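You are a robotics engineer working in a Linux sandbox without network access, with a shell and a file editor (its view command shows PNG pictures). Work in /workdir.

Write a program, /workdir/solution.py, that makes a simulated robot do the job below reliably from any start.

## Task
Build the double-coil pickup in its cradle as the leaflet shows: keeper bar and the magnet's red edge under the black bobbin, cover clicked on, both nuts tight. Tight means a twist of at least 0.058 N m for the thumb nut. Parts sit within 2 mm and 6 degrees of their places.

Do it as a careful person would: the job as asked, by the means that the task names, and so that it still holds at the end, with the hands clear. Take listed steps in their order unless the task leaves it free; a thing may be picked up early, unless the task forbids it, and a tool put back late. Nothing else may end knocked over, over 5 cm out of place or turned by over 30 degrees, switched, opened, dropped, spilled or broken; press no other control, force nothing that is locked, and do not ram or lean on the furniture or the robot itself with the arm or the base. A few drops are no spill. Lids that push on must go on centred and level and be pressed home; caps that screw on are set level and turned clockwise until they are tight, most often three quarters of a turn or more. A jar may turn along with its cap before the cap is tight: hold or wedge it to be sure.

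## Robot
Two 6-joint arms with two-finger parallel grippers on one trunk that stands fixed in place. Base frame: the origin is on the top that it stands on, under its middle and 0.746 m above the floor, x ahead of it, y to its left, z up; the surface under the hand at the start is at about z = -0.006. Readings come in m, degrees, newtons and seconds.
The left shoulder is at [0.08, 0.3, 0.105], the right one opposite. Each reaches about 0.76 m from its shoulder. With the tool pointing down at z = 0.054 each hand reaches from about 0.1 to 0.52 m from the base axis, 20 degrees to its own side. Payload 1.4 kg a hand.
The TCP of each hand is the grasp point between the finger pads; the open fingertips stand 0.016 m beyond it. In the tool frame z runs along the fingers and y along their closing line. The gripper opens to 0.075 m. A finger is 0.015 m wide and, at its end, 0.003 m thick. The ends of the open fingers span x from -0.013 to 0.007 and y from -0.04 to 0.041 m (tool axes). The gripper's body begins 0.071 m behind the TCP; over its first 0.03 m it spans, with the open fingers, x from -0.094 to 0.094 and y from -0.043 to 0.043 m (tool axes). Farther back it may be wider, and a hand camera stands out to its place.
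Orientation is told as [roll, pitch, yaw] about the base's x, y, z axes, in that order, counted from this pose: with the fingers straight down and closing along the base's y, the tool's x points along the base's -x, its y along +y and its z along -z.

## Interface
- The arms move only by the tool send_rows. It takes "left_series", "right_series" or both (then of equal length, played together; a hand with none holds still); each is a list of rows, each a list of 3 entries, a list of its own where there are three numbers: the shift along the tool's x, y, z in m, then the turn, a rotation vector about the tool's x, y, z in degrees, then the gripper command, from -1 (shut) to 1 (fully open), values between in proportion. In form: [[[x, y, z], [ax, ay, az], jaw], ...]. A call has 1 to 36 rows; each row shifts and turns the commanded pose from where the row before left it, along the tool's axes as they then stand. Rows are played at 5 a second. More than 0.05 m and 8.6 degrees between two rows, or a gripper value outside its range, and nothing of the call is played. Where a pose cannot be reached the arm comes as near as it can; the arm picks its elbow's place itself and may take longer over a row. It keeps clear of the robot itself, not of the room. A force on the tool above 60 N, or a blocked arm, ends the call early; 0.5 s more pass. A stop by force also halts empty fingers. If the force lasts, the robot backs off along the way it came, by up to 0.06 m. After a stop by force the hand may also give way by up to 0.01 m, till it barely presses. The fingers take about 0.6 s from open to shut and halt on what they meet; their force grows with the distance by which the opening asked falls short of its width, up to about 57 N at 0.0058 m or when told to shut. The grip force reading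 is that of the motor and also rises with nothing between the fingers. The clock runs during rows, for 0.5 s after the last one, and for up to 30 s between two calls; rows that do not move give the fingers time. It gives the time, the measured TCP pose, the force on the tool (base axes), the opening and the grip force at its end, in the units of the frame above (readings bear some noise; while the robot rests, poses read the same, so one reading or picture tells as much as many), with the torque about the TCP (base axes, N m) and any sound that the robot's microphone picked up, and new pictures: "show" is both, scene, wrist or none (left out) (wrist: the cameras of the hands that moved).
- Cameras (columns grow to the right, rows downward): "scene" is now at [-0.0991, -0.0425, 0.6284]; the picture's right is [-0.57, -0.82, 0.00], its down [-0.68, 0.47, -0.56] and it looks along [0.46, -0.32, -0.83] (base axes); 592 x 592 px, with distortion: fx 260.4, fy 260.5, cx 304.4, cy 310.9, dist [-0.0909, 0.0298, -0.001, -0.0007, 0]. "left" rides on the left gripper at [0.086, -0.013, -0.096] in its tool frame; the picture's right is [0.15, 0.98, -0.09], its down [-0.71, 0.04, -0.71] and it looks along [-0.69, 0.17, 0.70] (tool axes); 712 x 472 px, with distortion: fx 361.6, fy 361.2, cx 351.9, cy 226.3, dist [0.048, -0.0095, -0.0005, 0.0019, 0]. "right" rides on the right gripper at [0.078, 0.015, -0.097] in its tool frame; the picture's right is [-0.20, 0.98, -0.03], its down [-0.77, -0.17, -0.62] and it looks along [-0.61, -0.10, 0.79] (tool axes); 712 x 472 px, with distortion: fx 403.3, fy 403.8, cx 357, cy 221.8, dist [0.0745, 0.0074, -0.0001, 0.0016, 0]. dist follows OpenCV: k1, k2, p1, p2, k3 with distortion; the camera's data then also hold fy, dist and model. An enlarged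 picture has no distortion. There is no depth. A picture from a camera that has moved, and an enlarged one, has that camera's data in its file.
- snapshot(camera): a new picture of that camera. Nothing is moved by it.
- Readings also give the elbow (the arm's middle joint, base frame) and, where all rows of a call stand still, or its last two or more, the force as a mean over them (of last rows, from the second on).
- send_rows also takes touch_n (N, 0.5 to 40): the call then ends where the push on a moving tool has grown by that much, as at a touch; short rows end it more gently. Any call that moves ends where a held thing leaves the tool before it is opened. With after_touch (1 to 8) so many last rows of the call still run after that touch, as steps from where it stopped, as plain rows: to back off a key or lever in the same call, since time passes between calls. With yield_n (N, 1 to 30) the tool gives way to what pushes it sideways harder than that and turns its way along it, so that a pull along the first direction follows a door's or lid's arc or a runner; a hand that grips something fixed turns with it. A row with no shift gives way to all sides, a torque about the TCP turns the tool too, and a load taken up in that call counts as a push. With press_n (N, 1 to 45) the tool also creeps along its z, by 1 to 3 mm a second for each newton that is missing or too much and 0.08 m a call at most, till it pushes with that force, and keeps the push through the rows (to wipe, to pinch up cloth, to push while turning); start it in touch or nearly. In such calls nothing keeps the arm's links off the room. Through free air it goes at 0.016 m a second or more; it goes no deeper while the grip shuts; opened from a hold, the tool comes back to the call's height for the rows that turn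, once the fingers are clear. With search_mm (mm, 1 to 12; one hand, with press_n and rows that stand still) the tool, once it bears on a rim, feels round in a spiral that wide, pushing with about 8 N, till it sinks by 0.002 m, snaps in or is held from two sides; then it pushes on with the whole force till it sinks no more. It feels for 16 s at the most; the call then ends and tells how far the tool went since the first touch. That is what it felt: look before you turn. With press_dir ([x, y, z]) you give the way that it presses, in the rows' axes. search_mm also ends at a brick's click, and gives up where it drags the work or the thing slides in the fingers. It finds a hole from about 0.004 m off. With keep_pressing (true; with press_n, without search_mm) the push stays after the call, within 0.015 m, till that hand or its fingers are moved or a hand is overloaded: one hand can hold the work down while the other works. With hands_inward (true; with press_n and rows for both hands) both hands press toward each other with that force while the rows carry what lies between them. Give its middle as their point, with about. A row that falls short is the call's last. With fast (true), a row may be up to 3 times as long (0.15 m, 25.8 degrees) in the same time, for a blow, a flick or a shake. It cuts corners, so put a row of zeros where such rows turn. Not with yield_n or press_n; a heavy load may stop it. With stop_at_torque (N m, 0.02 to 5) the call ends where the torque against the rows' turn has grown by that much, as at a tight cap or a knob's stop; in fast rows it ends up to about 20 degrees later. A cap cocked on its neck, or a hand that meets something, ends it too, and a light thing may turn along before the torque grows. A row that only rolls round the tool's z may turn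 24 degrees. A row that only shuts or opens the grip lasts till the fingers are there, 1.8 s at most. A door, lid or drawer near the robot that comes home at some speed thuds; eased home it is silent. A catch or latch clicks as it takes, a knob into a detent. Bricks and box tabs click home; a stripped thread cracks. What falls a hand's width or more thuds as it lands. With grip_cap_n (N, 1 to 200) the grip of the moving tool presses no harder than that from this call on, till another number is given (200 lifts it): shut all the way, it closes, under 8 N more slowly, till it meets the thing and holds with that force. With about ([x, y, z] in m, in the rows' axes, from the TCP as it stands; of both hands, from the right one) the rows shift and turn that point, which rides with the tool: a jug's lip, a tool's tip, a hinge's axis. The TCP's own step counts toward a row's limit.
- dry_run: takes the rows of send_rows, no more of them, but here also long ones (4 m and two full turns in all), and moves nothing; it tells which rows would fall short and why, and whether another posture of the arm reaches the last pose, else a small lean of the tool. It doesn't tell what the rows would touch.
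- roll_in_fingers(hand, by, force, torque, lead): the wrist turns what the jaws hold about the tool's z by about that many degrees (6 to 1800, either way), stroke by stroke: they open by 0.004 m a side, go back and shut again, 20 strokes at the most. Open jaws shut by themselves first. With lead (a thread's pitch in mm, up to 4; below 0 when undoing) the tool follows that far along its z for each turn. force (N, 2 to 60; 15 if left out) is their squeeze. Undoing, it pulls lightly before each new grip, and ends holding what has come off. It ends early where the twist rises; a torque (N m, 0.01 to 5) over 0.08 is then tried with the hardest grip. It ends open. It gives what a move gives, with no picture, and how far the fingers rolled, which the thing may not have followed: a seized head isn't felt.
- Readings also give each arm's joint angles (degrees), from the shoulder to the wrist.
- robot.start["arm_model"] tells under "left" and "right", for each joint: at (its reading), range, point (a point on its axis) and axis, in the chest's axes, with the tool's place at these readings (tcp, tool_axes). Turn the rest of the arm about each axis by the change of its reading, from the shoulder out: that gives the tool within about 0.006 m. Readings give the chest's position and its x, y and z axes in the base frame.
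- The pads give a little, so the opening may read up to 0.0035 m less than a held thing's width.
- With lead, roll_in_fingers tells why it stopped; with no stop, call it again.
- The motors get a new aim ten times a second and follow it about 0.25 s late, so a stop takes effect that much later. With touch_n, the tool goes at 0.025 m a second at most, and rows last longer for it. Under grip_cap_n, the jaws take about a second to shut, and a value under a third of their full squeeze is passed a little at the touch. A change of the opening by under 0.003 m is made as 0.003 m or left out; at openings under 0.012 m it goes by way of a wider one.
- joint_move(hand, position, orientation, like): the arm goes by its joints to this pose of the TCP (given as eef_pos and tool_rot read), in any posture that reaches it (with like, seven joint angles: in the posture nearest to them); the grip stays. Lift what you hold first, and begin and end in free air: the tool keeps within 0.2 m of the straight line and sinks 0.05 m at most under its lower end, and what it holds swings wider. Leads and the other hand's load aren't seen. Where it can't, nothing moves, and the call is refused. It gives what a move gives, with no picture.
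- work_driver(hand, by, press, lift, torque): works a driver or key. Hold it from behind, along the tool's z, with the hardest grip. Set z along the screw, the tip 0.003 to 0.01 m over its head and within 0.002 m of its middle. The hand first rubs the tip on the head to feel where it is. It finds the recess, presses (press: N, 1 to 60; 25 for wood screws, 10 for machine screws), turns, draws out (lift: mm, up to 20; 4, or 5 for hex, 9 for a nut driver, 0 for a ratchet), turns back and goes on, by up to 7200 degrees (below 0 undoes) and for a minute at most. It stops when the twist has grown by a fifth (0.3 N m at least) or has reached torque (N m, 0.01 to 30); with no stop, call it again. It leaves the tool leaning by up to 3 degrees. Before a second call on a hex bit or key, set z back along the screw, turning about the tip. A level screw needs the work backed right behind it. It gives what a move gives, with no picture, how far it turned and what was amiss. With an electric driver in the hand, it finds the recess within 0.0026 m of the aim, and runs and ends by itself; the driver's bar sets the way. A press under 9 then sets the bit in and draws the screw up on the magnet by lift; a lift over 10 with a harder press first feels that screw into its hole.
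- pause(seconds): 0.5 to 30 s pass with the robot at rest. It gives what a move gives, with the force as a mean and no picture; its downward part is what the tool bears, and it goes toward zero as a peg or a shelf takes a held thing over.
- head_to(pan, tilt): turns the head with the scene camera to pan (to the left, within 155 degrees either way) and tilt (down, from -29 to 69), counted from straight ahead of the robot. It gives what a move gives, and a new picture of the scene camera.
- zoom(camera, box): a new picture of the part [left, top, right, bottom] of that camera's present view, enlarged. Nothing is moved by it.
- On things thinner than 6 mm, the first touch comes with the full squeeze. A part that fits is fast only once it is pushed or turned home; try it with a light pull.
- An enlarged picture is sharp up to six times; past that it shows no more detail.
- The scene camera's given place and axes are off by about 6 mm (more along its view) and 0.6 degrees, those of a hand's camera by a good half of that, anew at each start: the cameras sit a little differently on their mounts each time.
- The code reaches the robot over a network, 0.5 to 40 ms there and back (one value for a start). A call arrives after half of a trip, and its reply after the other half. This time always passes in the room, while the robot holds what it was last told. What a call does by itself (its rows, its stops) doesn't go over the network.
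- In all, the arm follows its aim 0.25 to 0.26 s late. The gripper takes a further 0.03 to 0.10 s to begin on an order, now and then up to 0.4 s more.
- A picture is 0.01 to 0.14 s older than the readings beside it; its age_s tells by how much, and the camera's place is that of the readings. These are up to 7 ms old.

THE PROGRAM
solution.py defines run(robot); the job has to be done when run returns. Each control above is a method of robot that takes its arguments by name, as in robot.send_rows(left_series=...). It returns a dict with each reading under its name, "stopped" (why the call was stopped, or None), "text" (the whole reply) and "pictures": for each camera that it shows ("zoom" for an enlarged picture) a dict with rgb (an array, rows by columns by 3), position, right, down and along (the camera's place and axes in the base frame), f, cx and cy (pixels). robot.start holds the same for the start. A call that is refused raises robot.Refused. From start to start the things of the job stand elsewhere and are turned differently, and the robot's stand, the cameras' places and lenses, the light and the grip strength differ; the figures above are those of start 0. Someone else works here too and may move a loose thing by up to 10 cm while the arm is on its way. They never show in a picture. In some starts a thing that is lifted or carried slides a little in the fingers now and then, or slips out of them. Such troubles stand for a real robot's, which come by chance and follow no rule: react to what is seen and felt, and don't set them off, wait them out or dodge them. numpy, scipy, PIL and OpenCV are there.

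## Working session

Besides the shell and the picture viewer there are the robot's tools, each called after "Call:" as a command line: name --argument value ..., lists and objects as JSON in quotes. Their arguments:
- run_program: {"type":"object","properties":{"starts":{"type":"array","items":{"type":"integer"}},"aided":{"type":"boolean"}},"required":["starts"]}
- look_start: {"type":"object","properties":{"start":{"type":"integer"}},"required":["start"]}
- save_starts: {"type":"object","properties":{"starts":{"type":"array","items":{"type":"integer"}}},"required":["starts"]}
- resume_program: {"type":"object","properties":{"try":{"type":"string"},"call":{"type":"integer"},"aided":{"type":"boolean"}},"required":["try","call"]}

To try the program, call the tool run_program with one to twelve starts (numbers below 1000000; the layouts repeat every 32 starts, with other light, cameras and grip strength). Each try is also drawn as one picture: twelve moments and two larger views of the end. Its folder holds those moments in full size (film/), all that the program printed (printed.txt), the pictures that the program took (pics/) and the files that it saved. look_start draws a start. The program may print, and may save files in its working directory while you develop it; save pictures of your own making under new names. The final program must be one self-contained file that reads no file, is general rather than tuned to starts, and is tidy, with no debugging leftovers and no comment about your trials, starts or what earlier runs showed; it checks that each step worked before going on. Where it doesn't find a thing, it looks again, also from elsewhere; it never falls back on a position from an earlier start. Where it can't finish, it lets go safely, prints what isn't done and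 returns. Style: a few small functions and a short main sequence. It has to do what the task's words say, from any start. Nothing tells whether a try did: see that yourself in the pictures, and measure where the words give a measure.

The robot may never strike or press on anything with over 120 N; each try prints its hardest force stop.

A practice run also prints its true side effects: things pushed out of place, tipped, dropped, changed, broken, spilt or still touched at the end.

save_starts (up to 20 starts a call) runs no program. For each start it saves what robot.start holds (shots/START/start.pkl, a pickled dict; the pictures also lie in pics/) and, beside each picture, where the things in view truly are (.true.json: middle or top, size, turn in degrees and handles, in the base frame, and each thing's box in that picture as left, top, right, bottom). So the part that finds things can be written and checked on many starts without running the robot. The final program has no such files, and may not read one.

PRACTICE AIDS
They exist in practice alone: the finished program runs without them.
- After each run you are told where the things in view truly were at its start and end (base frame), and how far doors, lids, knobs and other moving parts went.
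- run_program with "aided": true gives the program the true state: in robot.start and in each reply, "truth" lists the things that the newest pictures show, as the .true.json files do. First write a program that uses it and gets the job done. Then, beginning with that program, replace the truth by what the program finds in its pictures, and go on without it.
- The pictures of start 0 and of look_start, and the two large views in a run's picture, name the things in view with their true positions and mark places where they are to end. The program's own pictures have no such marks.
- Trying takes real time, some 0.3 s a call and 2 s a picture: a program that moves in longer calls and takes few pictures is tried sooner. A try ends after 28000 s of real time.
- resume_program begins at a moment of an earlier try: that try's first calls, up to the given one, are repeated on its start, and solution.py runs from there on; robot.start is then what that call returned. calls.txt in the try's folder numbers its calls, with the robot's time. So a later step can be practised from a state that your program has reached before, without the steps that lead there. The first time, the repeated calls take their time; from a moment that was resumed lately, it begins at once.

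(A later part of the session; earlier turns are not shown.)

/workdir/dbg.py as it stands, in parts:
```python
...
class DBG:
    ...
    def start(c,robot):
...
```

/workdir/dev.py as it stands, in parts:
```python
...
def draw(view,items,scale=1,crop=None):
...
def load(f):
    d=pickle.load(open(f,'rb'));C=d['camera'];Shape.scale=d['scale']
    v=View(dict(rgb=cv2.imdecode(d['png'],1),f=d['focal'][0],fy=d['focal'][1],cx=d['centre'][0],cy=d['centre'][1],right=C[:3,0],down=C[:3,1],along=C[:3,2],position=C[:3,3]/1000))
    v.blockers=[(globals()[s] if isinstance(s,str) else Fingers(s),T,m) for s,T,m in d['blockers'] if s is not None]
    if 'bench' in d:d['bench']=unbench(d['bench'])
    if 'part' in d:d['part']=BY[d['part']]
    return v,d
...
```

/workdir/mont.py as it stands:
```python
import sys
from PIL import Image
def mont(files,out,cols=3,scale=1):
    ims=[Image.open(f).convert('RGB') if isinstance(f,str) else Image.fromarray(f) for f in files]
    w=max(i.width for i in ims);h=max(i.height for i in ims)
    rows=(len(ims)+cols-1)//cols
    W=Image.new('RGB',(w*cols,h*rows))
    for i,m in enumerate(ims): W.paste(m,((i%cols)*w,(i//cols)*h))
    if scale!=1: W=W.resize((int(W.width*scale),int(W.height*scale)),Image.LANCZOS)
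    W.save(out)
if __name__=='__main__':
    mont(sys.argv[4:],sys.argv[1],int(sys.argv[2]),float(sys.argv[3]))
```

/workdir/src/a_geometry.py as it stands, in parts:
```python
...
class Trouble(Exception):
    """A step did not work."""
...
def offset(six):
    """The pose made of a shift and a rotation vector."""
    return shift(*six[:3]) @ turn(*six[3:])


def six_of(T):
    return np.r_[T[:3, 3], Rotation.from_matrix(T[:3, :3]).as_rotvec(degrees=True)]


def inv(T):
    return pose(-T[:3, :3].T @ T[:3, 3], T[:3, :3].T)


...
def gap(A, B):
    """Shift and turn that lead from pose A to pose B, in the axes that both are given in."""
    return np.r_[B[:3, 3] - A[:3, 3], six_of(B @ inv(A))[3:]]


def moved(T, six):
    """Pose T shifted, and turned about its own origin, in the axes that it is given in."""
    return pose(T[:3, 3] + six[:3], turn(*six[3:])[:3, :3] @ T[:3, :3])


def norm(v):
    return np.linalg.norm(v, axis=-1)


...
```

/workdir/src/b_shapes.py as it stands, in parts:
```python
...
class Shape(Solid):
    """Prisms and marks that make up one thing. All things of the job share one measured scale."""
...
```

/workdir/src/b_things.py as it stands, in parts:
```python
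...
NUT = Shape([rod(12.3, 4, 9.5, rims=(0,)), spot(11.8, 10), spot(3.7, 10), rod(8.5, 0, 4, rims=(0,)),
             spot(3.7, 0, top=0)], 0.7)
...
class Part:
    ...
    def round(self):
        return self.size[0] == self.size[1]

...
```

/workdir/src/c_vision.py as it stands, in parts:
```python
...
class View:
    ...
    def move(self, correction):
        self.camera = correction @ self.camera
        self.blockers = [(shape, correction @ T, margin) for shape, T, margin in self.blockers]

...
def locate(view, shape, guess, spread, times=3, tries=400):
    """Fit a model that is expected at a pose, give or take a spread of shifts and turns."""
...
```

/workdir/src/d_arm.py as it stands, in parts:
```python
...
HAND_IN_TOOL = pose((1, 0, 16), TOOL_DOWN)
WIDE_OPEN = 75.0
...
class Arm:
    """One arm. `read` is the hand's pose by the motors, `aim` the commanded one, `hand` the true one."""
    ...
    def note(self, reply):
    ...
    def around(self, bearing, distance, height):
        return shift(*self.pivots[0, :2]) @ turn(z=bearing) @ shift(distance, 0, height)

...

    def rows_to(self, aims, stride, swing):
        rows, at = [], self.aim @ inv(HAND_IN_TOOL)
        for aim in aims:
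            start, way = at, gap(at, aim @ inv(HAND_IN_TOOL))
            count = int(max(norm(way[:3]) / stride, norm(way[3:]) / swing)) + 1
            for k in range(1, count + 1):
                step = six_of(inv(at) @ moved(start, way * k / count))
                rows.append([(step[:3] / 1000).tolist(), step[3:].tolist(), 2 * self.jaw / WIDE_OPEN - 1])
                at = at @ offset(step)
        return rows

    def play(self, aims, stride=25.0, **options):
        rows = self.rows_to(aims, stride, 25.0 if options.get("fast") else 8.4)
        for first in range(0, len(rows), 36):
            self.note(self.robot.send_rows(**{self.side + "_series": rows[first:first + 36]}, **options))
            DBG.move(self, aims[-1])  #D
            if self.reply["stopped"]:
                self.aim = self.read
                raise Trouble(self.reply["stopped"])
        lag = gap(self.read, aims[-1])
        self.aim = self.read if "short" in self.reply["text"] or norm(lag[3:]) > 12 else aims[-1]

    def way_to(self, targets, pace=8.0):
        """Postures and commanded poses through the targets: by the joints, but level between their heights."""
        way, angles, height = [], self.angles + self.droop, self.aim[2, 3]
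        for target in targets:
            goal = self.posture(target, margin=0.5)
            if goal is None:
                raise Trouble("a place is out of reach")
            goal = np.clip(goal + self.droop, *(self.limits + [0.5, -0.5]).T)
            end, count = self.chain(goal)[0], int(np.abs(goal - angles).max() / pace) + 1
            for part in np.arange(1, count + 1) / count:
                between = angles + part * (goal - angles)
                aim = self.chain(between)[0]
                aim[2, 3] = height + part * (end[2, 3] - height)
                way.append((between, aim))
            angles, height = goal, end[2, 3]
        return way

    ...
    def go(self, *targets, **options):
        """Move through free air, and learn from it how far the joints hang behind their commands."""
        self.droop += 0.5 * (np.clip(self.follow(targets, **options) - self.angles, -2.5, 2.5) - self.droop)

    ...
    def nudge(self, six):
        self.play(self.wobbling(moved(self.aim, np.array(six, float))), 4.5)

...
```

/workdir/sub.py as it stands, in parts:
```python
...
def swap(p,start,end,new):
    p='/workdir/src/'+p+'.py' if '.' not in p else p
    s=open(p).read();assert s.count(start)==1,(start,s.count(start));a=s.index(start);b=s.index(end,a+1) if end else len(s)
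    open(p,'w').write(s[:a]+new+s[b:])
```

```bash
cd /workdir && cat src/e_search.py dbg.py e.py build.py dev.py sub.py L M
```

```text
# ---------------------------------------------------------------- searching

def overhead(views, low, high, density=1.6):
    """Views from one viewpoint, joined into one that looks straight down on a stretch of the table."""
    eye = views[0].camera[:3, 3]
    axes = np.array([[0.0, -1, 0], [-1, 0, 0], [0, 0, -1]])
    f, (cy, cx) = density * eye[2], density * (np.array(high) - eye[:2])
    size = tuple(int(v) for v in density * (np.array(high) - low)[::-1])
    joined = None
    for view in views:
        K = np.array([[view.focal[0], 0, view.centre[0]], [0, view.focal[1], view.centre[1]], [0, 0, 1]])
        H = K @ view.camera[:3, :3].T @ axes @ np.linalg.inv([[f, 0, cx], [0, f, cy], [0, 0, 1]])
        layers = np.dstack([view.rgb, np.ones(view.rgb.shape[:2])]).astype(np.float32)
        warped = cv2.warpPerspective(layers, H, size, flags=cv2.INTER_LINEAR | cv2.WARP_INVERSE_MAP)
        rgb, inside = warped[..., :3], warped[..., 3] > 0.999
        if joined is None:
            joined = rgb
        elif inside.any():
            joined[inside] = rgb[inside] * joined[inside].mean(0) / rgb[inside].mean(0)
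    return View(dict(rgb=np.clip(joined, 0, 255).astype(np.uint8), f=f, cx=cx, cy=cy, position=eye / 1000,
                     right=axes[0], down=axes[1], along=axes[2]))


def scan(view, shape, attitudes, height):
    """Likely poses of a thing anywhere in an overhead view, best first, by correlating its edges."""
    cell, eye = 3, view.camera[:3, 3]
    field = (view.field(2) - 0.9 * cv2.GaussianBlur(view.field(2), (0, 0), 5))[::cell, ::cell]
    side, reach = int(view.focal[0] / cell / 3.2), int(0.7 * norm(shape.rims[:, :3]).max() + 8)
    field = np.pad(field, [(reach, reach + side)] * 2 + [(0, 0)])
    peaks = []
    for block in np.ndindex(*-(-view.size // (cell * side))):
        column, row = np.array(block) * side
        patch = field[row:row + side + 2 * reach, column:column + side + 2 * reach]
        middle = (np.array([column, row]) + side / 2) * cell
        scores = []
        for attitude in attitudes:
            T = shift(*view.ground(middle, height)) @ attitude
            points, directions = shape.edges(carry(inv(T), eye))
            pixels, normals = view.trace(carry(T, points), directions @ T[:3, :3].T)
            u, v = np.clip(np.rint((pixels - middle) / cell).astype(int) + reach, 0, 2 * reach).T
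            template = np.zeros((2 * reach + 1, 2 * reach + 1, 2), np.float32)
            np.add.at(template, (v, u), doubled(normals) * telling(directions)[:, None])
            scores.append(cv2.matchTemplate(patch, template, cv2.TM_CCORR))
        top, which = np.max(scores, axis=0), np.argmax(scores, axis=0)
        for v, u in np.argwhere((top == cv2.dilate(top, np.ones((5, 5)))) & (top > 0.04)):
            place = view.ground(np.array([column + u, row + v]) * cell, height)
            peaks.append((top[v, u], shift(*place) @ attitudes[which[v, u]]))
    poses = np.array([T for _, T in sorted(peaks, key=lambda peak: -peak[0])]).reshape(-1, 4, 4)
    return poses[view.sees(poses[:, :3, 3])]


def best_size(view, shape, guess, spread):
    """The fit of a thing whose size is known only to some percent, and its scale."""
    fits = [(locate(view, shape.resized(scale), guess, spread, 1), scale) for scale in np.arange(0.9, 1.11, 0.015)]
    return max(fits, key=lambda pair: pair[0].share)


def find_cradle(view):
    """The cradle's pose and the things' scale, supposing the table to be at its usual height."""
    attitudes = [turn(z=yaw) for yaw in range(-135, -44, 5)]
    guesses = [T for scale in (0.95, 1, 1.05) for T in scan(view, CRADLE.resized(scale), attitudes, 18)[:1]]
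    fits = [best_size(view, WORK_BOARD, T, [2, 2, 2, 0.4, 0.4, 2]) for T in guesses]
    return max(fits, key=lambda pair: pair[0].share)


def lying(part, T):
    """A level frame at the part's middle with x along it, and the face on which it about lies."""
    roll = np.degrees(np.arctan2(T[2, 1], T[2, 2]))
    face = min(part.faces, key=lambda angle: abs(wrap(roll - angle)))
    return shift(*(T @ part.middle)[:3, 3]) @ turn(z=yaw_of(T)), face


def outline(view, part, guess, reach):
    """Fit a part within a reach of a guess: level, or else tipped on an edge."""
    level, face = lying(part, guess)
    within = turn(x=face) @ inv(part.middle)
    model = Group([(part.shape, within)])
    fit = locate(view, model, level, [reach, reach, 0.7 * reach, 0.5, 0.5, 5])
    if fit.share < 0.9:
        tips = [level @ turn(*carry(turn(z=way), (20, 0, 0))) for way in range(0, 360, 45)]
        tipped = best(locate(view, model, T, [reach, reach, 0.7 * reach, 7, 7, 4], 1)
                      for T in [guess @ inv(within), fit.T] + tips)
        fit = tipped if tipped.share > fit.share + (0.2 if part.size[1] < 13 else 0.06) else fit
    return replace(fit, T=fit.T @ within)


import pickle,time,os
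class DBG:
    spent={};f=None;n=0;t0=time.time();on=False;truth={};robot=None;t=0
    @classmethod
    def start(c,robot):
        c.on=True;c.f=open('log.txt','w',buffering=1);c.m=open('moves.txt','w',buffering=1);os.makedirs('dbg',exist_ok=True);c.robot=robot;c.calls=0
        np.set_printoptions(suppress=True,linewidth=200,precision=2)
        c.see(robot.start)
        class Wrap:
            start=robot.start;Refused=robot.Refused
            def __getattr__(s,k):
                def call(**kw):
                    t0=time.time();d=getattr(robot,k)(**kw);c.spent[k]=c.spent.get(k,0)+time.time()-t0;c.calls+=1;c.see(d);c.t=d.get('t',c.t)
                    x=[l for l in d['text'].split('\n') if not l.startswith(('t:','left_','right_','chest','head','right joints','left joints')) and 'times; it has' not in l]
                    if x and k!='dry_run':c.log('TEXT',k,' | '.join(x)[:400])
                    return d
                return call
        return Wrap()
    @classmethod
    def see(c,d):
        new={}
        for t in d.get('truth') or []:new.setdefault(t['name'],[]).append(t)
        c.truth.update(new)
    @classmethod
    def log(c,*a):
        if c.on:print(f'[{c.calls} {c.t:.0f}s]',*[round(float(x),2) if isinstance(x,(float,np.floating)) else x for x in a],file=c.f)
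    @classmethod
    def move(c,arm,aim):
        if c.on:print(c.calls,arm.side[0],'hand',six_of(arm.hand).round(1),'lag',gap(aim,arm.read).round(1),'F',arm.reply[arm.side+'_contact_force'],'w',round(arm.opening,1),arm.reply[arm.side+'_finger_force'],file=c.m)
    @classmethod
    def pic(c,tag,view,items,text=''):
        if not c.on:return
        c.n+=1;im=view.rgb.copy()
        for shape,T in items:
            b=view.blockers;view.blockers=[x for x in b if not (x[0] is shape and norm(x[1][:3,3]-T[:3,3])<3)];P,D=view.edges(shape,T);view.blockers=b
            if not len(P):continue
            m=view.match(carry(T,P),D@T[:3,:3].T,0)
            for p,g in zip(view.project(carry(T,P)),m):cv2.circle(im,(int(round(p[0]*16)),int(round(p[1]*16))),10,(0,255,0) if g>.15 else (255,0,255),-1,cv2.LINE_AA,4)
        t=f'{c.calls} {tag} {text}';cv2.putText(im,t,(3,16),0,.6,(0,0,0),3);cv2.putText(im,t,(3,16),0,.6,(255,255,0),1)
        cv2.imwrite(f'dbg/{c.calls:04d}_{tag.replace(" ","_")}.jpg',im[...,::-1])
    @classmethod
    def keep(c,tag,view,**kw):
        if c.on:pickle.dump(dict(png=cv2.imencode('.png',view.rgb)[1],focal=view.focal,centre=view.centre,camera=view.camera,scale=Shape.scale,truth=c.truth,
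            blockers=[(c.name(s),T,m) for s,T,m in view.blockers],**kw),open(f'dbg/{c.calls:04d}_{tag.replace(" ","_")}.pkl','wb'))
    @classmethod
    def name(c,s):
        return s.half*2 if isinstance(s,Fingers) else ([k for k,v in globals().items() if v is s]+[None])[0]
    @classmethod
    def bench(c,b):
        return dict(cradle=b.cradle,facing=b.facing,loose={p.name:T for p,T in b.loose.items()},seated={p.name:T for p,T in b.seated.items()},
                    neighbours=[(c.name(s) or s.scale,T) for s,T in b.neighbours])
    @classmethod
    def nut(c,b,nut):
        if 'thumb nut' not in c.truth:return ''
        t=min(c.truth['thumb nut'],key=lambda t:norm(np.array(t['centre'][:2])*1000-b.spot(*nut.at)[:2,3]))
        return t['foot_top_z'][0],t['yaw']
_run=run
def run(robot):
    import traceback
    try:_run(DBG.start(robot))
    except Exception:DBG.log('CRASH',traceback.format_exc());print(traceback.format_exc()[-600:])
    DBG.log('spent',{k:round(v) for k,v in DBG.spent.items()},time.time()-DBG.t0)
import sys,glob
src=''.join(open(f).read() for f in sorted(glob.glob('/workdir/src/*.py')))
if sys.argv[1]=='final':
    src=''.join(l for l in src.splitlines(True) if not l.rstrip().endswith('#D')).rstrip()+'\n'
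else:
    src+=open('/workdir/dbg.py').read()+''.join(open(f).read() for f in sys.argv[2:])
compile(src,'solution.py','exec');open('/workdir/solution.py','w').write(src);print(len(src.splitlines()),'lines')
import glob,pickle,time,sys,json
for _f in sorted(glob.glob('/workdir/src/*.py')):
    exec(compile(open(_f).read(),_f,'exec'))
exec(open('/workdir/dbg.py').read())
from mont import mont
np.set_printoptions(suppress=True,linewidth=200,precision=2)
def draw(view,items,scale=1,crop=None):
    im=cv2.resize(view.rgb,None,fx=scale,fy=scale,interpolation=cv2.INTER_CUBIC)
    allp=[]
    for k,(shape,T) in enumerate(items):
        P,D=view.edges(shape,T)
        if not len(P): continue
        m=view.match(carry(T,P),D@T[:3,:3].T,0)
        px=(view.project(carry(T,P))+.5)*scale-.5;allp.append(px)
        for p,g in zip(px,m):
            cv2.circle(im,(int(round(p[0]*16)),int(round(p[1]*16))),12,(0,255,0) if g>.15 else (255,0,255),-1,cv2.LINE_AA,4)
    if crop and allp:
        a=np.vstack(allp);c=((a.min(0)+a.max(0))/2).astype(int);w,h=crop
        x=int(np.clip(c[0]-w//2,0,max(0,im.shape[1]-w)));y=int(np.clip(c[1]-h//2,0,max(0,im.shape[0]-h)))
        im=im[y:y+h,x:x+w]
    return np.ascontiguousarray(im)
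def label(im,t):
    im=np.ascontiguousarray(im);cv2.putText(im,t,(3,14),0,.5,(0,0,0),3);cv2.putText(im,t,(3,14),0,.5,(255,255,0),1);return im
def bundle(make,par,free,views,Ts,its=6,reach=3,verbose=True):
    """fit model parameters and one pose per view"""
    from scipy.spatial import cKDTree
    for it in range(its):
        sh=make(par);shs=[]
        for k in free:
            q=dict(par);q[k]+=0.002;shs.append(make(q))
        H=np.eye(len(free))*.3;g=np.zeros(len(free));keep=[];res=[]
        for i,v in enumerate(views):
            Ts[i]=T=refine(v,sh,Ts[i],[30]*6,reaches=(reach,)).T
            eye=carry(inv(T),v.camera[:3,3]);P,D=v.edges(sh,T)
            px,n=v.trace(carry(T,P),D@T[:3,:3].T)
            where,st=v.crossings(px,n,reach);tr=st/(st+3)/(1+(where/(.5*reach))**2)**2;pk=tr.argmax(1);r=where[np.arange(len(P)),pk];w=tr.max(1)
            J=np.stack([np.sum((v.project(carry(T@offset(s),P))-px)*n,1)/.01 for s in np.eye(6)*.01],1)
            Jp=[]
            for s2 in shs:
                P2,_=s2.edges(eye);d,j=cKDTree(P2).query(P)
                Jp.append(np.clip(np.where(d<1,np.sum((v.project(carry(T,P2[j]))-px)*n,1)/.002,0),-30,30))
            Jp=np.array(Jp).T
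            A=(J.T*w)@J+np.eye(6)*1e-3;B=(J.T*w)@Jp
            H+=(Jp.T*w)@Jp-B.T@np.linalg.solve(A,B);g+=(Jp.T*w)@r-B.T@np.linalg.solve(A,(J.T*w)@r)
            keep.append((A,B,(J.T*w)@r));res.append(np.mean(np.abs(r)<.7))
        dx=np.linalg.solve(H,g)
        for k,d in zip(free,dx):par[k]+=d
        for i,(A,B,b) in enumerate(keep):Ts[i]=Ts[i]@offset(np.linalg.solve(A,b-B@dx))
    if verbose: print({k:round(float(v),2) for k,v in par.items()},np.round(res,2))
    return par,Ts

def load(f):
    d=pickle.load(open(f,'rb'));C=d['camera'];Shape.scale=d['scale']
    v=View(dict(rgb=cv2.imdecode(d['png'],1),f=d['focal'][0],fy=d['focal'][1],cx=d['centre'][0],cy=d['centre'][1],right=C[:3,0],down=C[:3,1],along=C[:3,2],position=C[:3,3]/1000))
    v.blockers=[(globals()[s] if isinstance(s,str) else Fingers(s),T,m) for s,T,m in d['blockers'] if s is not None]
    if 'bench' in d:d['bench']=unbench(d['bench'])
    if 'part' in d:d['part']=BY[d['part']]
    return v,d
def scene(s,tag='A'):
    r=[r for r in sorted(glob.glob(f'/workdir/runs/*_start{s}')) if glob.glob(r+f'/dbg/*_{tag}.pkl')][0]
    vs=[load(f) for f in sorted(glob.glob(r+f'/dbg/*_{tag}.pkl'))]
    truth={}
    for f in sorted(glob.glob(r+'/dbg/*_[AB].pkl')):
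        for n,ts in pickle.load(open(f,'rb'))['truth'].items():
            for t in ts:
                if all(norm(np.subtract(t['centre'],u['centre']))>.005 for u in truth.setdefault(n,[])):truth[n].append(t)
    return overhead([v for v,d in vs],(-40,-730),(570,290)),truth
STARTS=[32,33,34,35,37,43,44,45,46,48,49,50,56,62]
def prepared(s):
    v,T=scene(s);C,Shape.scale=pickle.load(open('/workdir/tmp/cradles.pkl','rb'))[s];G,nb,k,lf=pickle.load(open('/workdir/tmp/room.pkl','rb'))[s]
    class R:start=pickle.load(open('/workdir/shots/0/start.pkl','rb'))
    a=Arm(R,'right');a.angles=pickle.load(open(sorted(glob.glob(f'/workdir/runs/*_start{s}/dbg/*_A.pkl'))[0],'rb'))['angles']
    v.blockers=[(LEAFLET,lf,0),(LEAFLET,G@shift(-817,150),0),(ROBOT_FEET,np.eye(4),0),(a.bulk(),np.eye(4),0)]
    return v,T,C
NAMES={'keeper bar':'steel keeper bar','magnet':'bar magnet','cover':'pickup cover','left sleeve':'height sleeve','right sleeve':'height sleeve','left nut':'thumb nut','right nut':'thumb nut'}
class R0:start=pickle.load(open('/workdir/shots/0/start.pkl','rb'))
def benched(s):
    v,T,C=prepared(s);old=Shape.scale;Shape.scale=T['humbucker work board'][0]['size'][0]/.56 if 'humbucker work board' in T else T['mounting ring'][0]['size'][0]*10;arm=v.blockers[-1];v.blockers=[]
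    C0=shift(*C[:3,3])@turn(z=yaw_of(C));b=Bench(C0,180);eye=v.camera[:3,3]
    g=shift(*(C[:3,3]-eye)*(Shape.scale/old-1))@C
    fit=locate(v,WORK_BOARD,g,[2,2,2,.3,.3,.5]);v.move(C0@inv(fit.T));b.find_neighbours(v,C0@inv(fit.T))
    v.blockers=[(x,P,0) for x,P in b.neighbours[1:]]+[arm]
    return v,T,b
BY={p.name:p for p in PARTS}
def unbench(d):
    b=Bench(d['cradle'],d['facing']);b.loose={BY[n]:T for n,T in d['loose'].items()};b.seated={BY[n]:T for n,T in d['seated'].items()}
    b.neighbours=[(globals()[s] if isinstance(s,str) else NEXT_BOARD.resized(s),T) for s,T in d['neighbours']];return b
def rundir(s):return sorted(glob.glob(f'/workdir/runs/*_start{s}'))[-1]
def sub(p,*pairs):
    p='/workdir/src/'+p+'.py' if '.' not in p else p
    s=open(p).read()
    for a,b in pairs:
        assert s.count(a)==1,(p,a,s.count(a));s=s.replace(a,b)
    open(p,'w').write(s)
def swap(p,start,end,new):
    p='/workdir/src/'+p+'.py' if '.' not in p else p
    s=open(p).read();assert s.count(start)==1,(start,s.count(start));a=s.index(start);b=s.index(end,a+1) if end else len(s)
    open(p,'w').write(s[:a]+new+s[b:])
#!/bin/bash
# L start [grep pattern] : newest log of that start
R=$(ls -d /workdir/runs/*_start$1 | tail -1); grep -E "${2:-.}" $R/log.txt | grep -vE "  lead |twins" | sed 's/  */ /g; s/\[ /[/g; s/ \]/]/g' | cut -c1-${3:-220}
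#!/bin/bash
R=$(ls -d /workdir/runs/*_start$1 | tail -1); awk -v a=$2 -v b=$3 '$1>=a && $1<=b' $R/moves.txt | sed 's/  */ /g; s/\[ /[/g; s/ \]/]/g; s/ r hand//; s/-0\. /0 /g; s/\. / /g; s/,//g'
```

```bash
cd /workdir && ls runs/026_start23 && sed -n 100,104p runs/026_start23/calls.txt | cut -c1-700; ./M 23 0 1200 | awk 'NR%25==1' | cut -c1-140
```

```text
calls.txt
dbg
film
film.png
log.txt
moves.txt
pics
printed.txt
solution.py
100 168.9 s send_rows
101 170.4 s send_rows
102 171.9 s send_rows
103 173.4 s send_rows
104 174.9 s send_rows
1 [-161.8 -632.4 130.1 -8.7 -4.8 -123.6] lag [2.1 -0.9 0.1 -0.1 0 0.1] F [3.3 6.2 -4.3] w 75.0 0.0
45 [254.5 -328.8 55.9 -0.4 0.3 80.3] lag [-4.7 0.2 -3.8 -0.1 0.4 -0.1] F [-0.2 -1.3 -1.3] w 30.2 0.1
75 [268 -328.2 32.8 -0.1 0.2 80.8] lag [-0.8 -1.3 -0.3 0.1 0.1 -0.1] F [-0.4 -0.8 0.0] w 4.4 27.1
105 [248.7 -326 36.6 0.3 -0.1 80.6] lag [0.1 -2.5 0.2 0.1 0.1 -0.2] F [0.1 0.6 0.9] w 4.4 27.0
135 [258.8 -329.3 33.6 0.1 0.1 -99.4] lag [0.8 -1.5 -0.3 0.1 0.1 0.] F [0.9 -0.4 0.5] w 11.1 22.4
165 [267.1 -329.2 43.4 0 0.2 80.3] lag [0.4 -2.4 -0.5 -0.1 0.2 -0.] F [0.7 -0.1 -0.6] w 17.0 21.4
193 [350.9 -104.9 42.4 0.7 1.1 47.5] lag [2.8 -1.9 0.5 0 -0.2 0.3] F [1.3 0.1 0.4] w 74.6 0.0
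225 [308.6 -387 30.3 0 0.2 58.] lag [2.6 -0.7 1.6 0 0 0.3] F [-0.9 -0.1 0.0] w 69.9 0.0
253 [257.9 -327.5 56.5 -0.2 0.2 80.6] lag [3 -2.4 1.1 -0.2 0.2 0.2] F [-1.6 0.3 0.6] w 39.6 24.4
280 [258.1 -327.1 53.8 -0.1 -0.3 80.7] lag [5.2 -2.9 2.1 -0.2 -0.3 0.3] F [1.5 -0.4 0.5] w 31.6 0.0
308 [152.8 -557.4 16.5 0 0.1 -69.3] lag [6.4 -3.4 2.7 -0.1 0.1 0.1] F [-1.7 3.0 -0.8] w 17.7 0.1
336 [266.3 -285 53.8 -0.1 -0.3 -9.3] lag [5.1 -3 1.5 -0.3 -0.1 0.3] F [1.0 -0.6 0.8] w 6.9 23.4
366 [197 -563.6 25.6 0.1 -0.1 -100.] lag [6.4 -4.2 4.1 0 -0.2 0.2] F [1.4 -2.1 0.4] w 19.8 0.1
394 [251.1 -369.7 50.5 -0.1 -0.2 -9.1] lag [4.9 -4.3 3.6 -0.3 -0.3 0.3] F [0.2 -0.4 0.5] w 6.6 43.1
424 [258.4 -326.3 47.8 0 -0.1 80.8] lag [4.8 -3.2 3.6 0.1 -0.2 0.3] F [0.0 -1.1 0.5] w 49.4 22.8
453 [237.8 -571 17.6 0.1 0.3 -99.5] lag [5.7 -3.3 3 0.1 -0.3 0.1] F [-2.6 4.1 -0.5] w 22.0 0.1
482 [266 -285.5 49.7 0 -0.6 -9.4] lag [5.8 -4.3 6.6 0 -0.7 0.2] F [-0.9 0.6 2.8] w 11.4 23.0
511 [283.9 -577.1 22.2 0.1 -0.1 -129.2] lag [6.2 -4.3 2.9 0 -0.4 0.] F [-0.7 -0.4 0.3] w 11.2 21.8
540 [252.6 -369.6 68.6 -0.3 -0.3 -9.4] lag [6.1 -4 4.4 -0.2 -0.3 -0.2] F [-2.2 -0.6 -0.8] w 22.0 0.1
570 [253 -370.3 46.9 0.1 0.2 80.2] lag [7.7 -4.2 3.4 -0.2 -0.1 0.1] F [0.4 0.2 -0.5] w 22.2 0.0
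598 [255.7 -371.3 46.7 -0.3 0.2 79.9] lag [10.4 -4.3 3 -0.3 -0.3 -0.] F [-1.6 -1.0 -1.5] w 22.2 0.0
626 [252.8 -369.9 47.6 -0.1 -0.1 80.] lag [9.4 -3.9 3.9 -0.4 -0.2 0.4] F [-0.1 0.1 0.3] w 22.0 0.0
653 [257.3 -369 46.8 0.1 0.1 80.1] lag [10.3 -3.5 2.6 -0.5 -0.1 0.3] F [0.5 -0.5 0.1] w 22.1 0.1
679 [257.6 -369.9 46.8 -0.1 0.1 80.] lag [9.9 -3.9 3.5 -0.5 0 0.7] F [0.1 -0.2 0.0] w 22.4 0.1
705 [256.9 -367.6 46.7 -0.9 -0.1 -118.9] lag [9.7 -2.8 6.1 -0.5 0.5 1.2] F [1.1 -0.4 3.6] w 22.2 0.0
732 [260.8 -370.3 46.6 0 0 80.2] lag [9.8 -3.4 4.1 -0.5 0.3 0.8] F [-2.7 0.7 0.4] w 22.1 0.1
759 [268.9 -288 47.2 -0.4 -0.3 104.] lag [14 -2.8 3.9 -0.8 -0.7 0.6] F [2.8 0.5 1.2] w 22.2 0.1
788 [269.8 -285.1 46.5 0.1 -0.8 -95.7] lag [12.8 -4.1 5.3 -1.3 -0.5 0.9] F [2.1 0.2 1.0] w 22.2 0.0
818 [268 -284.7 47.4 -0.3 -0.9 -95.9] lag [11.1 -3.6 5.5 -1.6 -0.2 0.7] F [3.4 -0.6 0.8] w 11.1 28.6
847 [266.2 -285.7 49.5 -0.3 0 103.6] lag [11.1 -0.6 6.2 -1 -0.4 0.2] F [2.1 0.2 0.1] w 22.2 0.0
```

```bash
cd /workdir
cat > e_round.py <<'E'
def run(robot):
    robot=DBG.start(robot)
    arm=Arm(robot,'right')
    arm.go(arm.around(-5,200,100));arm.nudge([0]*6)
    def test(tag,rows,n=3):
        a=arm.read
        for _ in range(n):arm.note(robot.send_rows(right_series=[[list(np.array(r[:3])/1000.),list(map(float,r[3:])),1] for r in rows]))
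        print(tag,six_of(inv(a)@arm.read).round(2))
    test('x.04 4.3',[[.04,0,0,0,0,0]]*36)
    test('x.06 6.5',[[.06,0,0,0,0,0]]*36)
    test('x.14 15.1',[[.14,0,0,0,0,0]]*36)
    test('x-.2 y.04',[[-.2,0.04,0,0,0,0]]*36)
    test('rz.004',[[0,0,0,0,0,.004]]*36)
    test('rz.014 1.5',[[0,0,0,0,0,.014]]*36)
    test('rz.04 4.3',[[0,0,0,0,0,.04]]*36)
    test('rz.06 6.5',[[0,0,0,0,0,.06]]*36)
    test('rz.14 15.1',[[0,0,0,0,0,.14]]*36)
    test('rz-.2 x.04',[[0.04,0,0,0,0,-.2]]*36)
    test('x-.1 ry.04',[[-.1,0,0,0,0.04,0]]*36)
    print(robot.dry_run(right_series=[[[.01234567,0,0],[0,0,1.23456],1]])['text'])
    print(arm.reply['text'])
E
python3 build.py dev e_round.py
```

```text
1619 lines
```

Call:
run_program --starts '[23]'

```text
start 23: the program ran to its end; ended at 258 s after 36 calls; force stops 0; side effects: none; picture: runs/027_start23/film.png
truly, at the start (base frame, m): maple spacer middle [0.225, -0.188, 0.015], turned -85.0 degrees; steel keeper bar middle [0.278, -0.199, 0.015], turned 77.0 degrees; bar magnet middle [0.333, -0.207, 0.015], turned 83.0 degrees; black bobbin middle [0.205, -0.071, 0.013], turned -137.0 degrees; cream bobbin middle [0.352, -0.102, 0.013], turned 48.0 degrees; mounting ring middle [0.198, -0.462, 0.016], turned -87.0 degrees; pickup cover middle [0.31, -0.385, 0.015], turned 59.0 degrees; alloy jig middle [0.352, 0.257, 0.017], turned -99.0 degrees; control plate work board middle [0.352, 0.257, 0.007], turned -99.0 degrees; double-coil pickup leaflet middle [0.532, -0.335, 0.125], turned -90.0 degrees; green tone pot middle [0.321, 0.409, 0.03], turned -99.0 degrees; pickup base plate middle [0.26, -0.325, 0.031], turned -99.0 degrees; humbucker work board middle [0.26, -0.325, 0.008], turned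 -99.0 degrees; brass control plate middle [0.435, 0.451, 0.016], turned -99.0 degrees; blue volume pot middle [0.329, 0.462, 0.03], turned -99.0 degrees; control plate leaflet middle [0.603, 0.218, 0.125], turned -99.0 degrees
truly, at the end (base frame, m): maple spacer middle [0.225, -0.188, 0.015], turned -85.0 degrees; steel keeper bar middle [0.278, -0.199, 0.015], turned 77.0 degrees; bar magnet middle [0.333, -0.207, 0.015], turned 83.0 degrees; black bobbin middle [0.205, -0.071, 0.013], turned -137.0 degrees; cream bobbin middle [0.352, -0.102, 0.013], turned 48.0 degrees; mounting ring middle [0.198, -0.462, 0.016], turned -87.0 degrees; pickup cover middle [0.31, -0.385, 0.015], turned 59.0 degrees; thumb nut middle [0.244, -0.567, 0.019], turned -5.0 degrees; thumb nut middle [0.288, -0.573, 0.019], turned -99.0 degrees; pickup base plate middle [0.26, -0.325, 0.031], turned -99.0 degrees; humbucker work board middle [0.26, -0.325, 0.008], turned -99.0 degrees; alloy jig middle [0.352, 0.257, 0.017], turned -99.0 degrees; control plate work board middle [0.352, 0.257, 0.007], turned -99.0 degrees; green tone pot middle [0.321, 0.409, 0.03], turned -99.0 degrees; brass control plate middle [0.435, 0.451, 0.016], turned -99.0 degrees; blue volume pot middle [0.329, 0.462, 0.03], turned -99.0 degrees
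x.04 4.3 [0. 0. 0. 0. 0. 0.]
x.06 6.5 [-9.8   1.33 -1.42 -0.   -0.2  -0.  ]
x.14 15.1 [-10.14  -0.     0.02   0.     0.     0.  ]
x-.2 y.04 [18.65  0.47 -0.03  0.    0.3   0.  ]
rz.004 [-0.1  -0.01 -0.    0.    0.    0.  ]
rz.014 1.5 [ 1.32 -0.28 -0.4   0.   -0.3  -0.8 ]
rz.04 4.3 [-0.03  0.07  0.2  -0.    0.11 -4.2 ]
rz.06 6.5 [ 0.23  0.56 -0.3  -0.    0.01 -6.4 ]
rz.14 15.1 [  0.43  -0.04   0.3    0.     0.03 -15.2 ]
rz-.2 x.04 [ 0.22 -1.68 -0.1   0.02 -0.14 20.8 ]
x-.1 ry.04 [ 8.63  0.7  -0.8  -0.22  4.3   0.51]
every row is in reach
t: 257.5
left_eef_pos: [0.3966, 0.2965, 0.1165]
left_tool_rot: [-0.2, 0.9, 0.1]
left_contact_force: [-0.3, -0.1, -0.4]
left_ft_torque: [0.0, -0.02, 0.01]
left_gripper_width: 0.075
left_finger_force: 0.0
left_joint angles: [0.4, 25.2, 0.0, 75.7, 79.9, 89.8, 0.5]
left_elbow: [0.1918, 0.299, 0.344]
right_eef_pos: [0.2701, -0.3195, 0.1151]
right_tool_rot: [-0.3, 4.2, -10.4]
right_contact_force: [-1.4, 0.1, -0.6]
right_ft_torque: [-0.03, -0.01, 0.01]
right_gripper_width: 0.075
right_finger_force: 0.0
right_joint angles: [-6.2, 0.2, 0.0, 107.5, 76.5, 90.0, 4.2]
right_elbow: [0.081, -0.302, 0.3689]
right joints allow a turn about the tool's z of: [120.0, -130.0]
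chest position: [-0.0002, 0.0001, 0.105]
chest axes: [[1.0, 0.0, 0.0], [0.0, 1.0, 0.0], [0.0, 0.0, 1.0]]
head pan, tilt: [-28.8, 50.9]
```

```bash
cd /workdir; ./L 8 spent; grep spent runs/026_start23/log.txt; nproc; free -g | head -2; grep -E "PLAN|SUNK|INSPECT|TROUBLE|pressed" runs/026_start23/log.txt | sed 's/  */ /g' | cut -c1-110
```

```text
[1095 1790s] spent {'send_rows': 2048, 'head_to': 1, 'snapshot': 2, 'zoom': 89} 2300.16
[865 1406s] spent {'send_rows': 1903, 'head_to': 1, 'snapshot': 0, 'zoom': 64} 2060.45
2
               total        used        free      shared  buff/cache   available
Mem:               3           0           3           0           0           3
[45 73s] PLAN keeper bar 1 right [ 0. 0. -1. 0. 0. 180.] spare 10 lean 0.04 None
[77 136s] SUNK keeper bar pecks 2 [ 0.1 1. 10.6 -0.1 0.1 0. ] 0.52
[81 140s] INSPECT keeper bar 0.81 0.82 286 [-0.1 0.3 0.6 -0.6 0. -0.1] [54. -3. 9.]
[81 140s] PLAN maple spacer 1 right [ 0. 0. -1. 0. 0. 180.] spare 10 lean 0.04 None
[111 184s] SUNK maple spacer pecks 2 [-0.3 -0.4 10.5 0.1 0.1 0. ] -0.38
[115 188s] INSPECT maple spacer 0.8 0.97 285 [-0.2 0.3 0.1 2.1 0.6 -0.1] [84. 2. 43.]
[115 188s] PLAN magnet 0 right [ 0. 0. -0. 0. 0. 0.] spare 10 lean 0.02 None
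[142 234s] SUNK magnet pecks 1 [-0.1 0.3 13. -0. 0.2 0.2] 0.11
[146 238s] INSPECT magnet 0.79 0.92 351 [0. 0.2 0.7 0.3 0.1 0.1] [46. 50. 42.]
[146 238s] PLAN black bobbin 0 right [0. 0. 3. 0. 0. 0.] spare 10 lean 0.04 None
[187 304s] SUNK black bobbin pecks 2 [-0.1 -1. 12.3 -0.1 0. 0. ] -0.32
[191 308s] INSPECT black bobbin 0.83 0.92 419 [0.3 0.5 0.3 0. 0.3 0.2] [17. -1. 5.]
[191 308s] PLAN cream bobbin 0 right [0. 0. 7. 0. 0. 0.] spare 10 lean 1.23 None
[217 348s] SUNK cream bobbin pecks 2 [-0.3 0.2 15.3 0.2 -0.2 -0.3] 0.08
[221 352s] INSPECT cream bobbin 0.73 0.85 418 [ 0.5 0.3 1.9 1.1 -0.8 -0.4] [84. -5. 35.]
[221 352s] PLAN cover 0 right [ 0. 0. 11. 0. 0. 0.] spare 10 lean 0.07 None
[269 424s] SUNK cover pecks 2 [-0.1 0.1 10.4 -0.1 0.1 0. ] 4.87
[273 427s] INSPECT cover 0.87 0.87 430 [ 0.4 0. 2.2 -0.9 -0.3 -0.2] [9. 0. 3.]
[292 460s] pressed 47.14 1
[295 463s] INSPECT cover 0.81 0.79 388 [ 0.2 -0.1 0.9 0. -0.1 -0.3] [11. -1. 5.]
[295 463s] PLAN left sleeve 40 right [ 0. 0. 7. 0. 0. 30.] spare 10 lean 0.02 None
[341 534s] SUNK left sleeve pecks 2 [-0.3 -0.5 20.3 -0. 0.1 0.1] -0.02
[345 538s] INSPECT left sleeve 0.76 0.86 157 [ 0. -0.9 0.7 0.3 0.2 -0. ] [43. 57. 37.]
[345 538s] PLAN right sleeve 0 right [0. 0. 7. 0. 0. 0.] spare 10 lean 0.01 None
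[397 618s] SUNK right sleeve pecks 2 [ 0.1 0.8 19.4 0. 0.2 0. ] -0.47
[401 621s] INSPECT right sleeve 0.73 0.67 116 [-0.7 -0.1 1.3 1. -0.5 0. ] [43. 57. 37.]
[401 621s] PLAN mounting ring 0 right [ 0. 0. -2. 0. 0. 0.] spare 10 lean 0.43 None
[438 683s] SUNK mounting ring pecks 2 [-0.1 -0.6 17.1 -0.1 -0.1 -0.1] 3.04
[442 687s] INSPECT mounting ring 0.72 0.79 378 [-0.4 0.4 -0.5 -0.4 0.4 0.4] [13. -1. 2.]
[442 687s] PLAN left nut 0 right [0. 0. 5. 0. 0. 0.] spare 10 lean 0.0 None
[484 758s] SUNK left nut pecks 2 [ 0.2 0.4 23.9 0.1 -0.1 0.1] 6.42
[489 763s] INSPECT left nut 0.69 0.81 119 [ 0.1 -0.2 2.9 0.3 0.7 0. ] [57. 5. 48.]
[489 763s] PLAN right nut 71 right [ 0. 0. 5. 0. 0. -30.] spare 10 lean 0.02 None
[534 835s] SUNK right nut pecks 2 [ 0.2 -0.6 25. -0.2 -0.2 -0.2] 6.73
[539 842s] INSPECT right nut 0.49 0.88 138 [ 0.6 0.2 2.5 -0.1 1. 0. ] [ 97. -17. 43.]
```

```bash
cd /workdir && cat > tmp/ed.py <<'E'
from sub import *
swap('d_arm','    def rows_to(','    def way_to(','''    def rows_to(self, aims, stride, swing):
        """Rows through the aims, rounded as the robot takes them, and the aim at which they end."""
        rows, at = [], self.aim @ inv(HAND_IN_TOOL)
        for aim in aims:
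            start, way = at, gap(at, aim @ inv(HAND_IN_TOOL))
            count = int(max(norm(way[:3]) / stride, norm(way[3:]) / swing)) + 1
            for k in range(1, count + 1):
                step = six_of(inv(at) @ moved(start, way * k / count))
                step = np.r_[step[:3].round(1), step[3:].round(2)]
                rows.append([(step[:3] / 1000).tolist(), step[3:].tolist(), 2 * self.jaw / WIDE_OPEN - 1])
                at = at @ offset(step)
        return rows, at @ HAND_IN_TOOL

    def play(self, aims, stride=25.0, **options):
        rows, end = self.rows_to(aims, stride, 25.0 if options.get("fast") else 8.4)
        for first in range(0, len(rows), 36):
            self.note(self.robot.send_rows(**{self.side + "_series": rows[first:first + 36]}, **options))
            DBG.move(self, end)  #D
            if self.reply["stopped"]:
                self.aim = self.read
                raise Trouble(self.reply["stopped"])
        fell_short = "short" in self.reply["text"] or norm(gap(self.read, end)[3:]) > 12
        self.aim = self.read if fell_short else end

''')
E
PYTHONPATH=. python3 tmp/ed.py; grep -hE "SLID|TROUBLE|TEXT" runs/026_start*/log.txt | sed 's/  */ /g' | cut -c1-200
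```

```text
[4 10s] TEXT snapshot taken
[288 453s] TEXT send_rows heard: snap
[514 806s] SLID 0.6 0.72 [-0.76 -0.08 0.67 0.02 2.61 0. ]
[4 10s] TEXT snapshot taken
[282 486s] SLID 0.57 0.73 [-0.94 -0.14 0.9 0.12 -0.06 -0.31]
[319 541s] TEXT send_rows heard: snap
[476 784s] SLID 0.5 0.69 [-0.42 -0.04 -0.32 0.02 3.06 0. ]
[530 864s] TROUBLE the work is not where it was
[532 870s] TEXT snapshot taken
[558 905s] TROUBLE the left nut has moved
[617 996s] SLID 0.41 0.73 [-0.33 -0.06 -0.3 0.01 3.82 0. ]
[675 1082s] TROUBLE the work is not where it was
[677 1088s] TEXT snapshot taken
[733 1171s] SLID 0.52 0.74 [-0.34 -0.03 0.18 -0. 3.9 0. ]
[772 1232s] TEXT send_rows right hand out of reach, approached as far as the arm can: row 2 (row 2: joint 4 at its end (1 is at the shoulder); short by 0.004 m and 0.0 degrees)
[807 1295s] TROUBLE the work is not where it was
[810 1305s] TEXT snapshot taken
[855 1370s] SLID 0.42 0.66 [-1.49 -0.09 1.36 0.01 3.33 -0. ]
[902 1443s] SLID 0.51 0.71 [-1.43 -0.08 0.86 0.01 3.25 -0. ]
[1092 1780s] TEXT send_rows stopped in row 10 (right hand): the held thing left the tool; the commanded pose is now the measured one
```

```bash
cd /workdir && ./L 8 "" 150 | awk -F'[[ ]' '$2>=450 && $2<=532' | head -40; ls runs/026_start8/dbg | grep -E "^0(4[5-9]|5[0-3])" | tr '\n' ' '
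```

```text
[451 743s] INSPECT mounting ring 0.54 0.78 375 [0. 0.2 -0.6 -0.2 0.2 -0.2] [18. -1. 2.]
[451 743s] PLAN left nut 68 right [0. 0. 5. 0. 0. 120.] spare 10 lean 0.01 None
[454 750s] hover left nut 0.62 [-0.3 -1. 0. -0. 0. -0.2] tilt 0.02
[456 754s] measure left nut 0.45 [-0.38 0.32 0.02 -0.02 0.01 0.] z -2.98
[466 770s] ground -1.6 3.34
[468 771s] measure left nut 0.45 [-0.58 -0.16 -0.69 -0. -0. 0.] z -3.68
[472 777s] settle 1 [-0.15 0.44 0.68]
[473 779s] gripped 11.1 12.27 [0.57 -0.18 0.21 0.01 -0.06 -0.07] 0.14
[476 784s] SLID 0.5 0.69 [-0.42 -0.04 -0.32 0.02 3.06 0.]
[476 784s] watch 0.5 0.69 held [0. -0. -0. 0.] 0.57 trim [0.8 -0. -0.5] off [-1. 4.9 39.4 -2.7 -1.3 -0.1] F -1.36
[490 807s] settle 13 [-17.5 0.07 -0.6]
[491 807s] watch 0.78 0.81 held [0. -0. -0. 0.2] 0.59 trim [0.4 0.9 -0.4] off [-9.7 14.6 31.3 -0.2 -0.2 0.1] F -0.38
[505 828s] settle 13 [-38.94 -0.24 0.68]
[510 834s] watch 0.74 0.75 held [0.1 -0. -0. 0.1] 0.55 trim [-0.3 1.5 -0.3] off [-24.1 42. 26.7 -0. -0.2 0.1] F -1.08
[524 856s] settle 13 [-80.69 0.78 -0.06]
[530 864s] TROUBLE the work is not where it was
[532 870s] TEXT snapshot taken
0451_inspect.jpg 0451_inspect.pkl 0451_work.jpg 0454_hover.jpg 0454_hover.pkl 0456_measure.jpg 0456_measure.pkl 0468_measure.jpg 0468_measure.pkl 0476_watch.pkl 0476_work.jpg 0491_watch.pkl 0491_work.jpg 0510_watch.pkl 0510_work.jpg 0530_watch.pkl 0530_work.jpg 
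```

```bash
cd /workdir && cat > tmp/v.py <<'E'
from dev import *
ims=[]
for f in ['runs/026_start8/dbg/0456_measure.pkl','runs/026_start8/dbg/0468_measure.pkl']+[f for f in sorted(glob.glob('runs/026_start23/dbg/*_measure.pkl'))][-4::3]:
    v,d=load(f)
    a=locate(v,NUT,d['fit'],[1.5,1.5,1.5,.3,.3,1]);b=locate(v,NUT,d['fit'],[1.5,1.5,1.5,5,5,1],6)
    print(Shape.scale,a.share,b.share,six_of(inv(a.T)@b.T), six_of(inv(v.blockers[0][1])@b.T))
    ims+=[draw(v,[(NUT,a.T)],2,(400,400))]
cv2.imwrite('tmp/a.png',np.hstack(ims)[...,::-1])
E
rm -f tmp/a.png; PYTHONPATH=. python3 tmp/v.py
```

```text
Traceback (most recent call last):
  File "/workdir/tmp/v.py", line 1, in <module>
    from dev import *
  File "/workdir/dev.py", line 3, in <module>
    exec(compile(open(_f).read(),_f,'exec'))
    ~~~~^^^^^^^^^^^^^^^^^^^^^^^^^^^^^^^^^^^^
  File "/workdir/src/a_geometry.py", line 11, in <module>
    import cv2
ModuleNotFoundError: No module named 'cv2'
```

View /workdir/tmp/a.png

```text
The path /workdir/tmp/a.png does not exist. Please provide a valid path.
```

```bash
cd /workdir && echo $PYTHONPATH; cat > P <<'E'
#!/bin/bash
# P : run python from stdin in /workdir
cd /workdir; rm -f tmp/a.png; python3 - "$@"
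E
chmod +x P; ./P < tmp/v.py
```

```text
1.0013331161915224 0.4536489151873768 0.5459882583170255 [ 0.16 -0.13 -0.06 -1.08 -1.6   0.  ] [   0.38   -1.08  -13.37   -2.49    0.53 -119.9 ]
1.0013331161915224 0.4657534246575342 0.629126213592233 [ 0.11  0.02 -0.19 -1.06 -1.42  0.  ] [   0.76   -1.17   -6.97   -1.89   -0.14 -120.13]
1.002439665053567 0.5291828793774319 0.5482625482625483 [-0.48 -0.11  0.5  -0.96  0.66  0.02] [  1.75  -1.88 -12.6   -0.82   0.4    0.2 ]
1.002439665053567 0.3786407766990291 0.53757225433526 [-0.35  0.22  0.3   0.4   1.29  0.02] [-0.19  0.99 -6.91  0.39  0.93 30.02]
```

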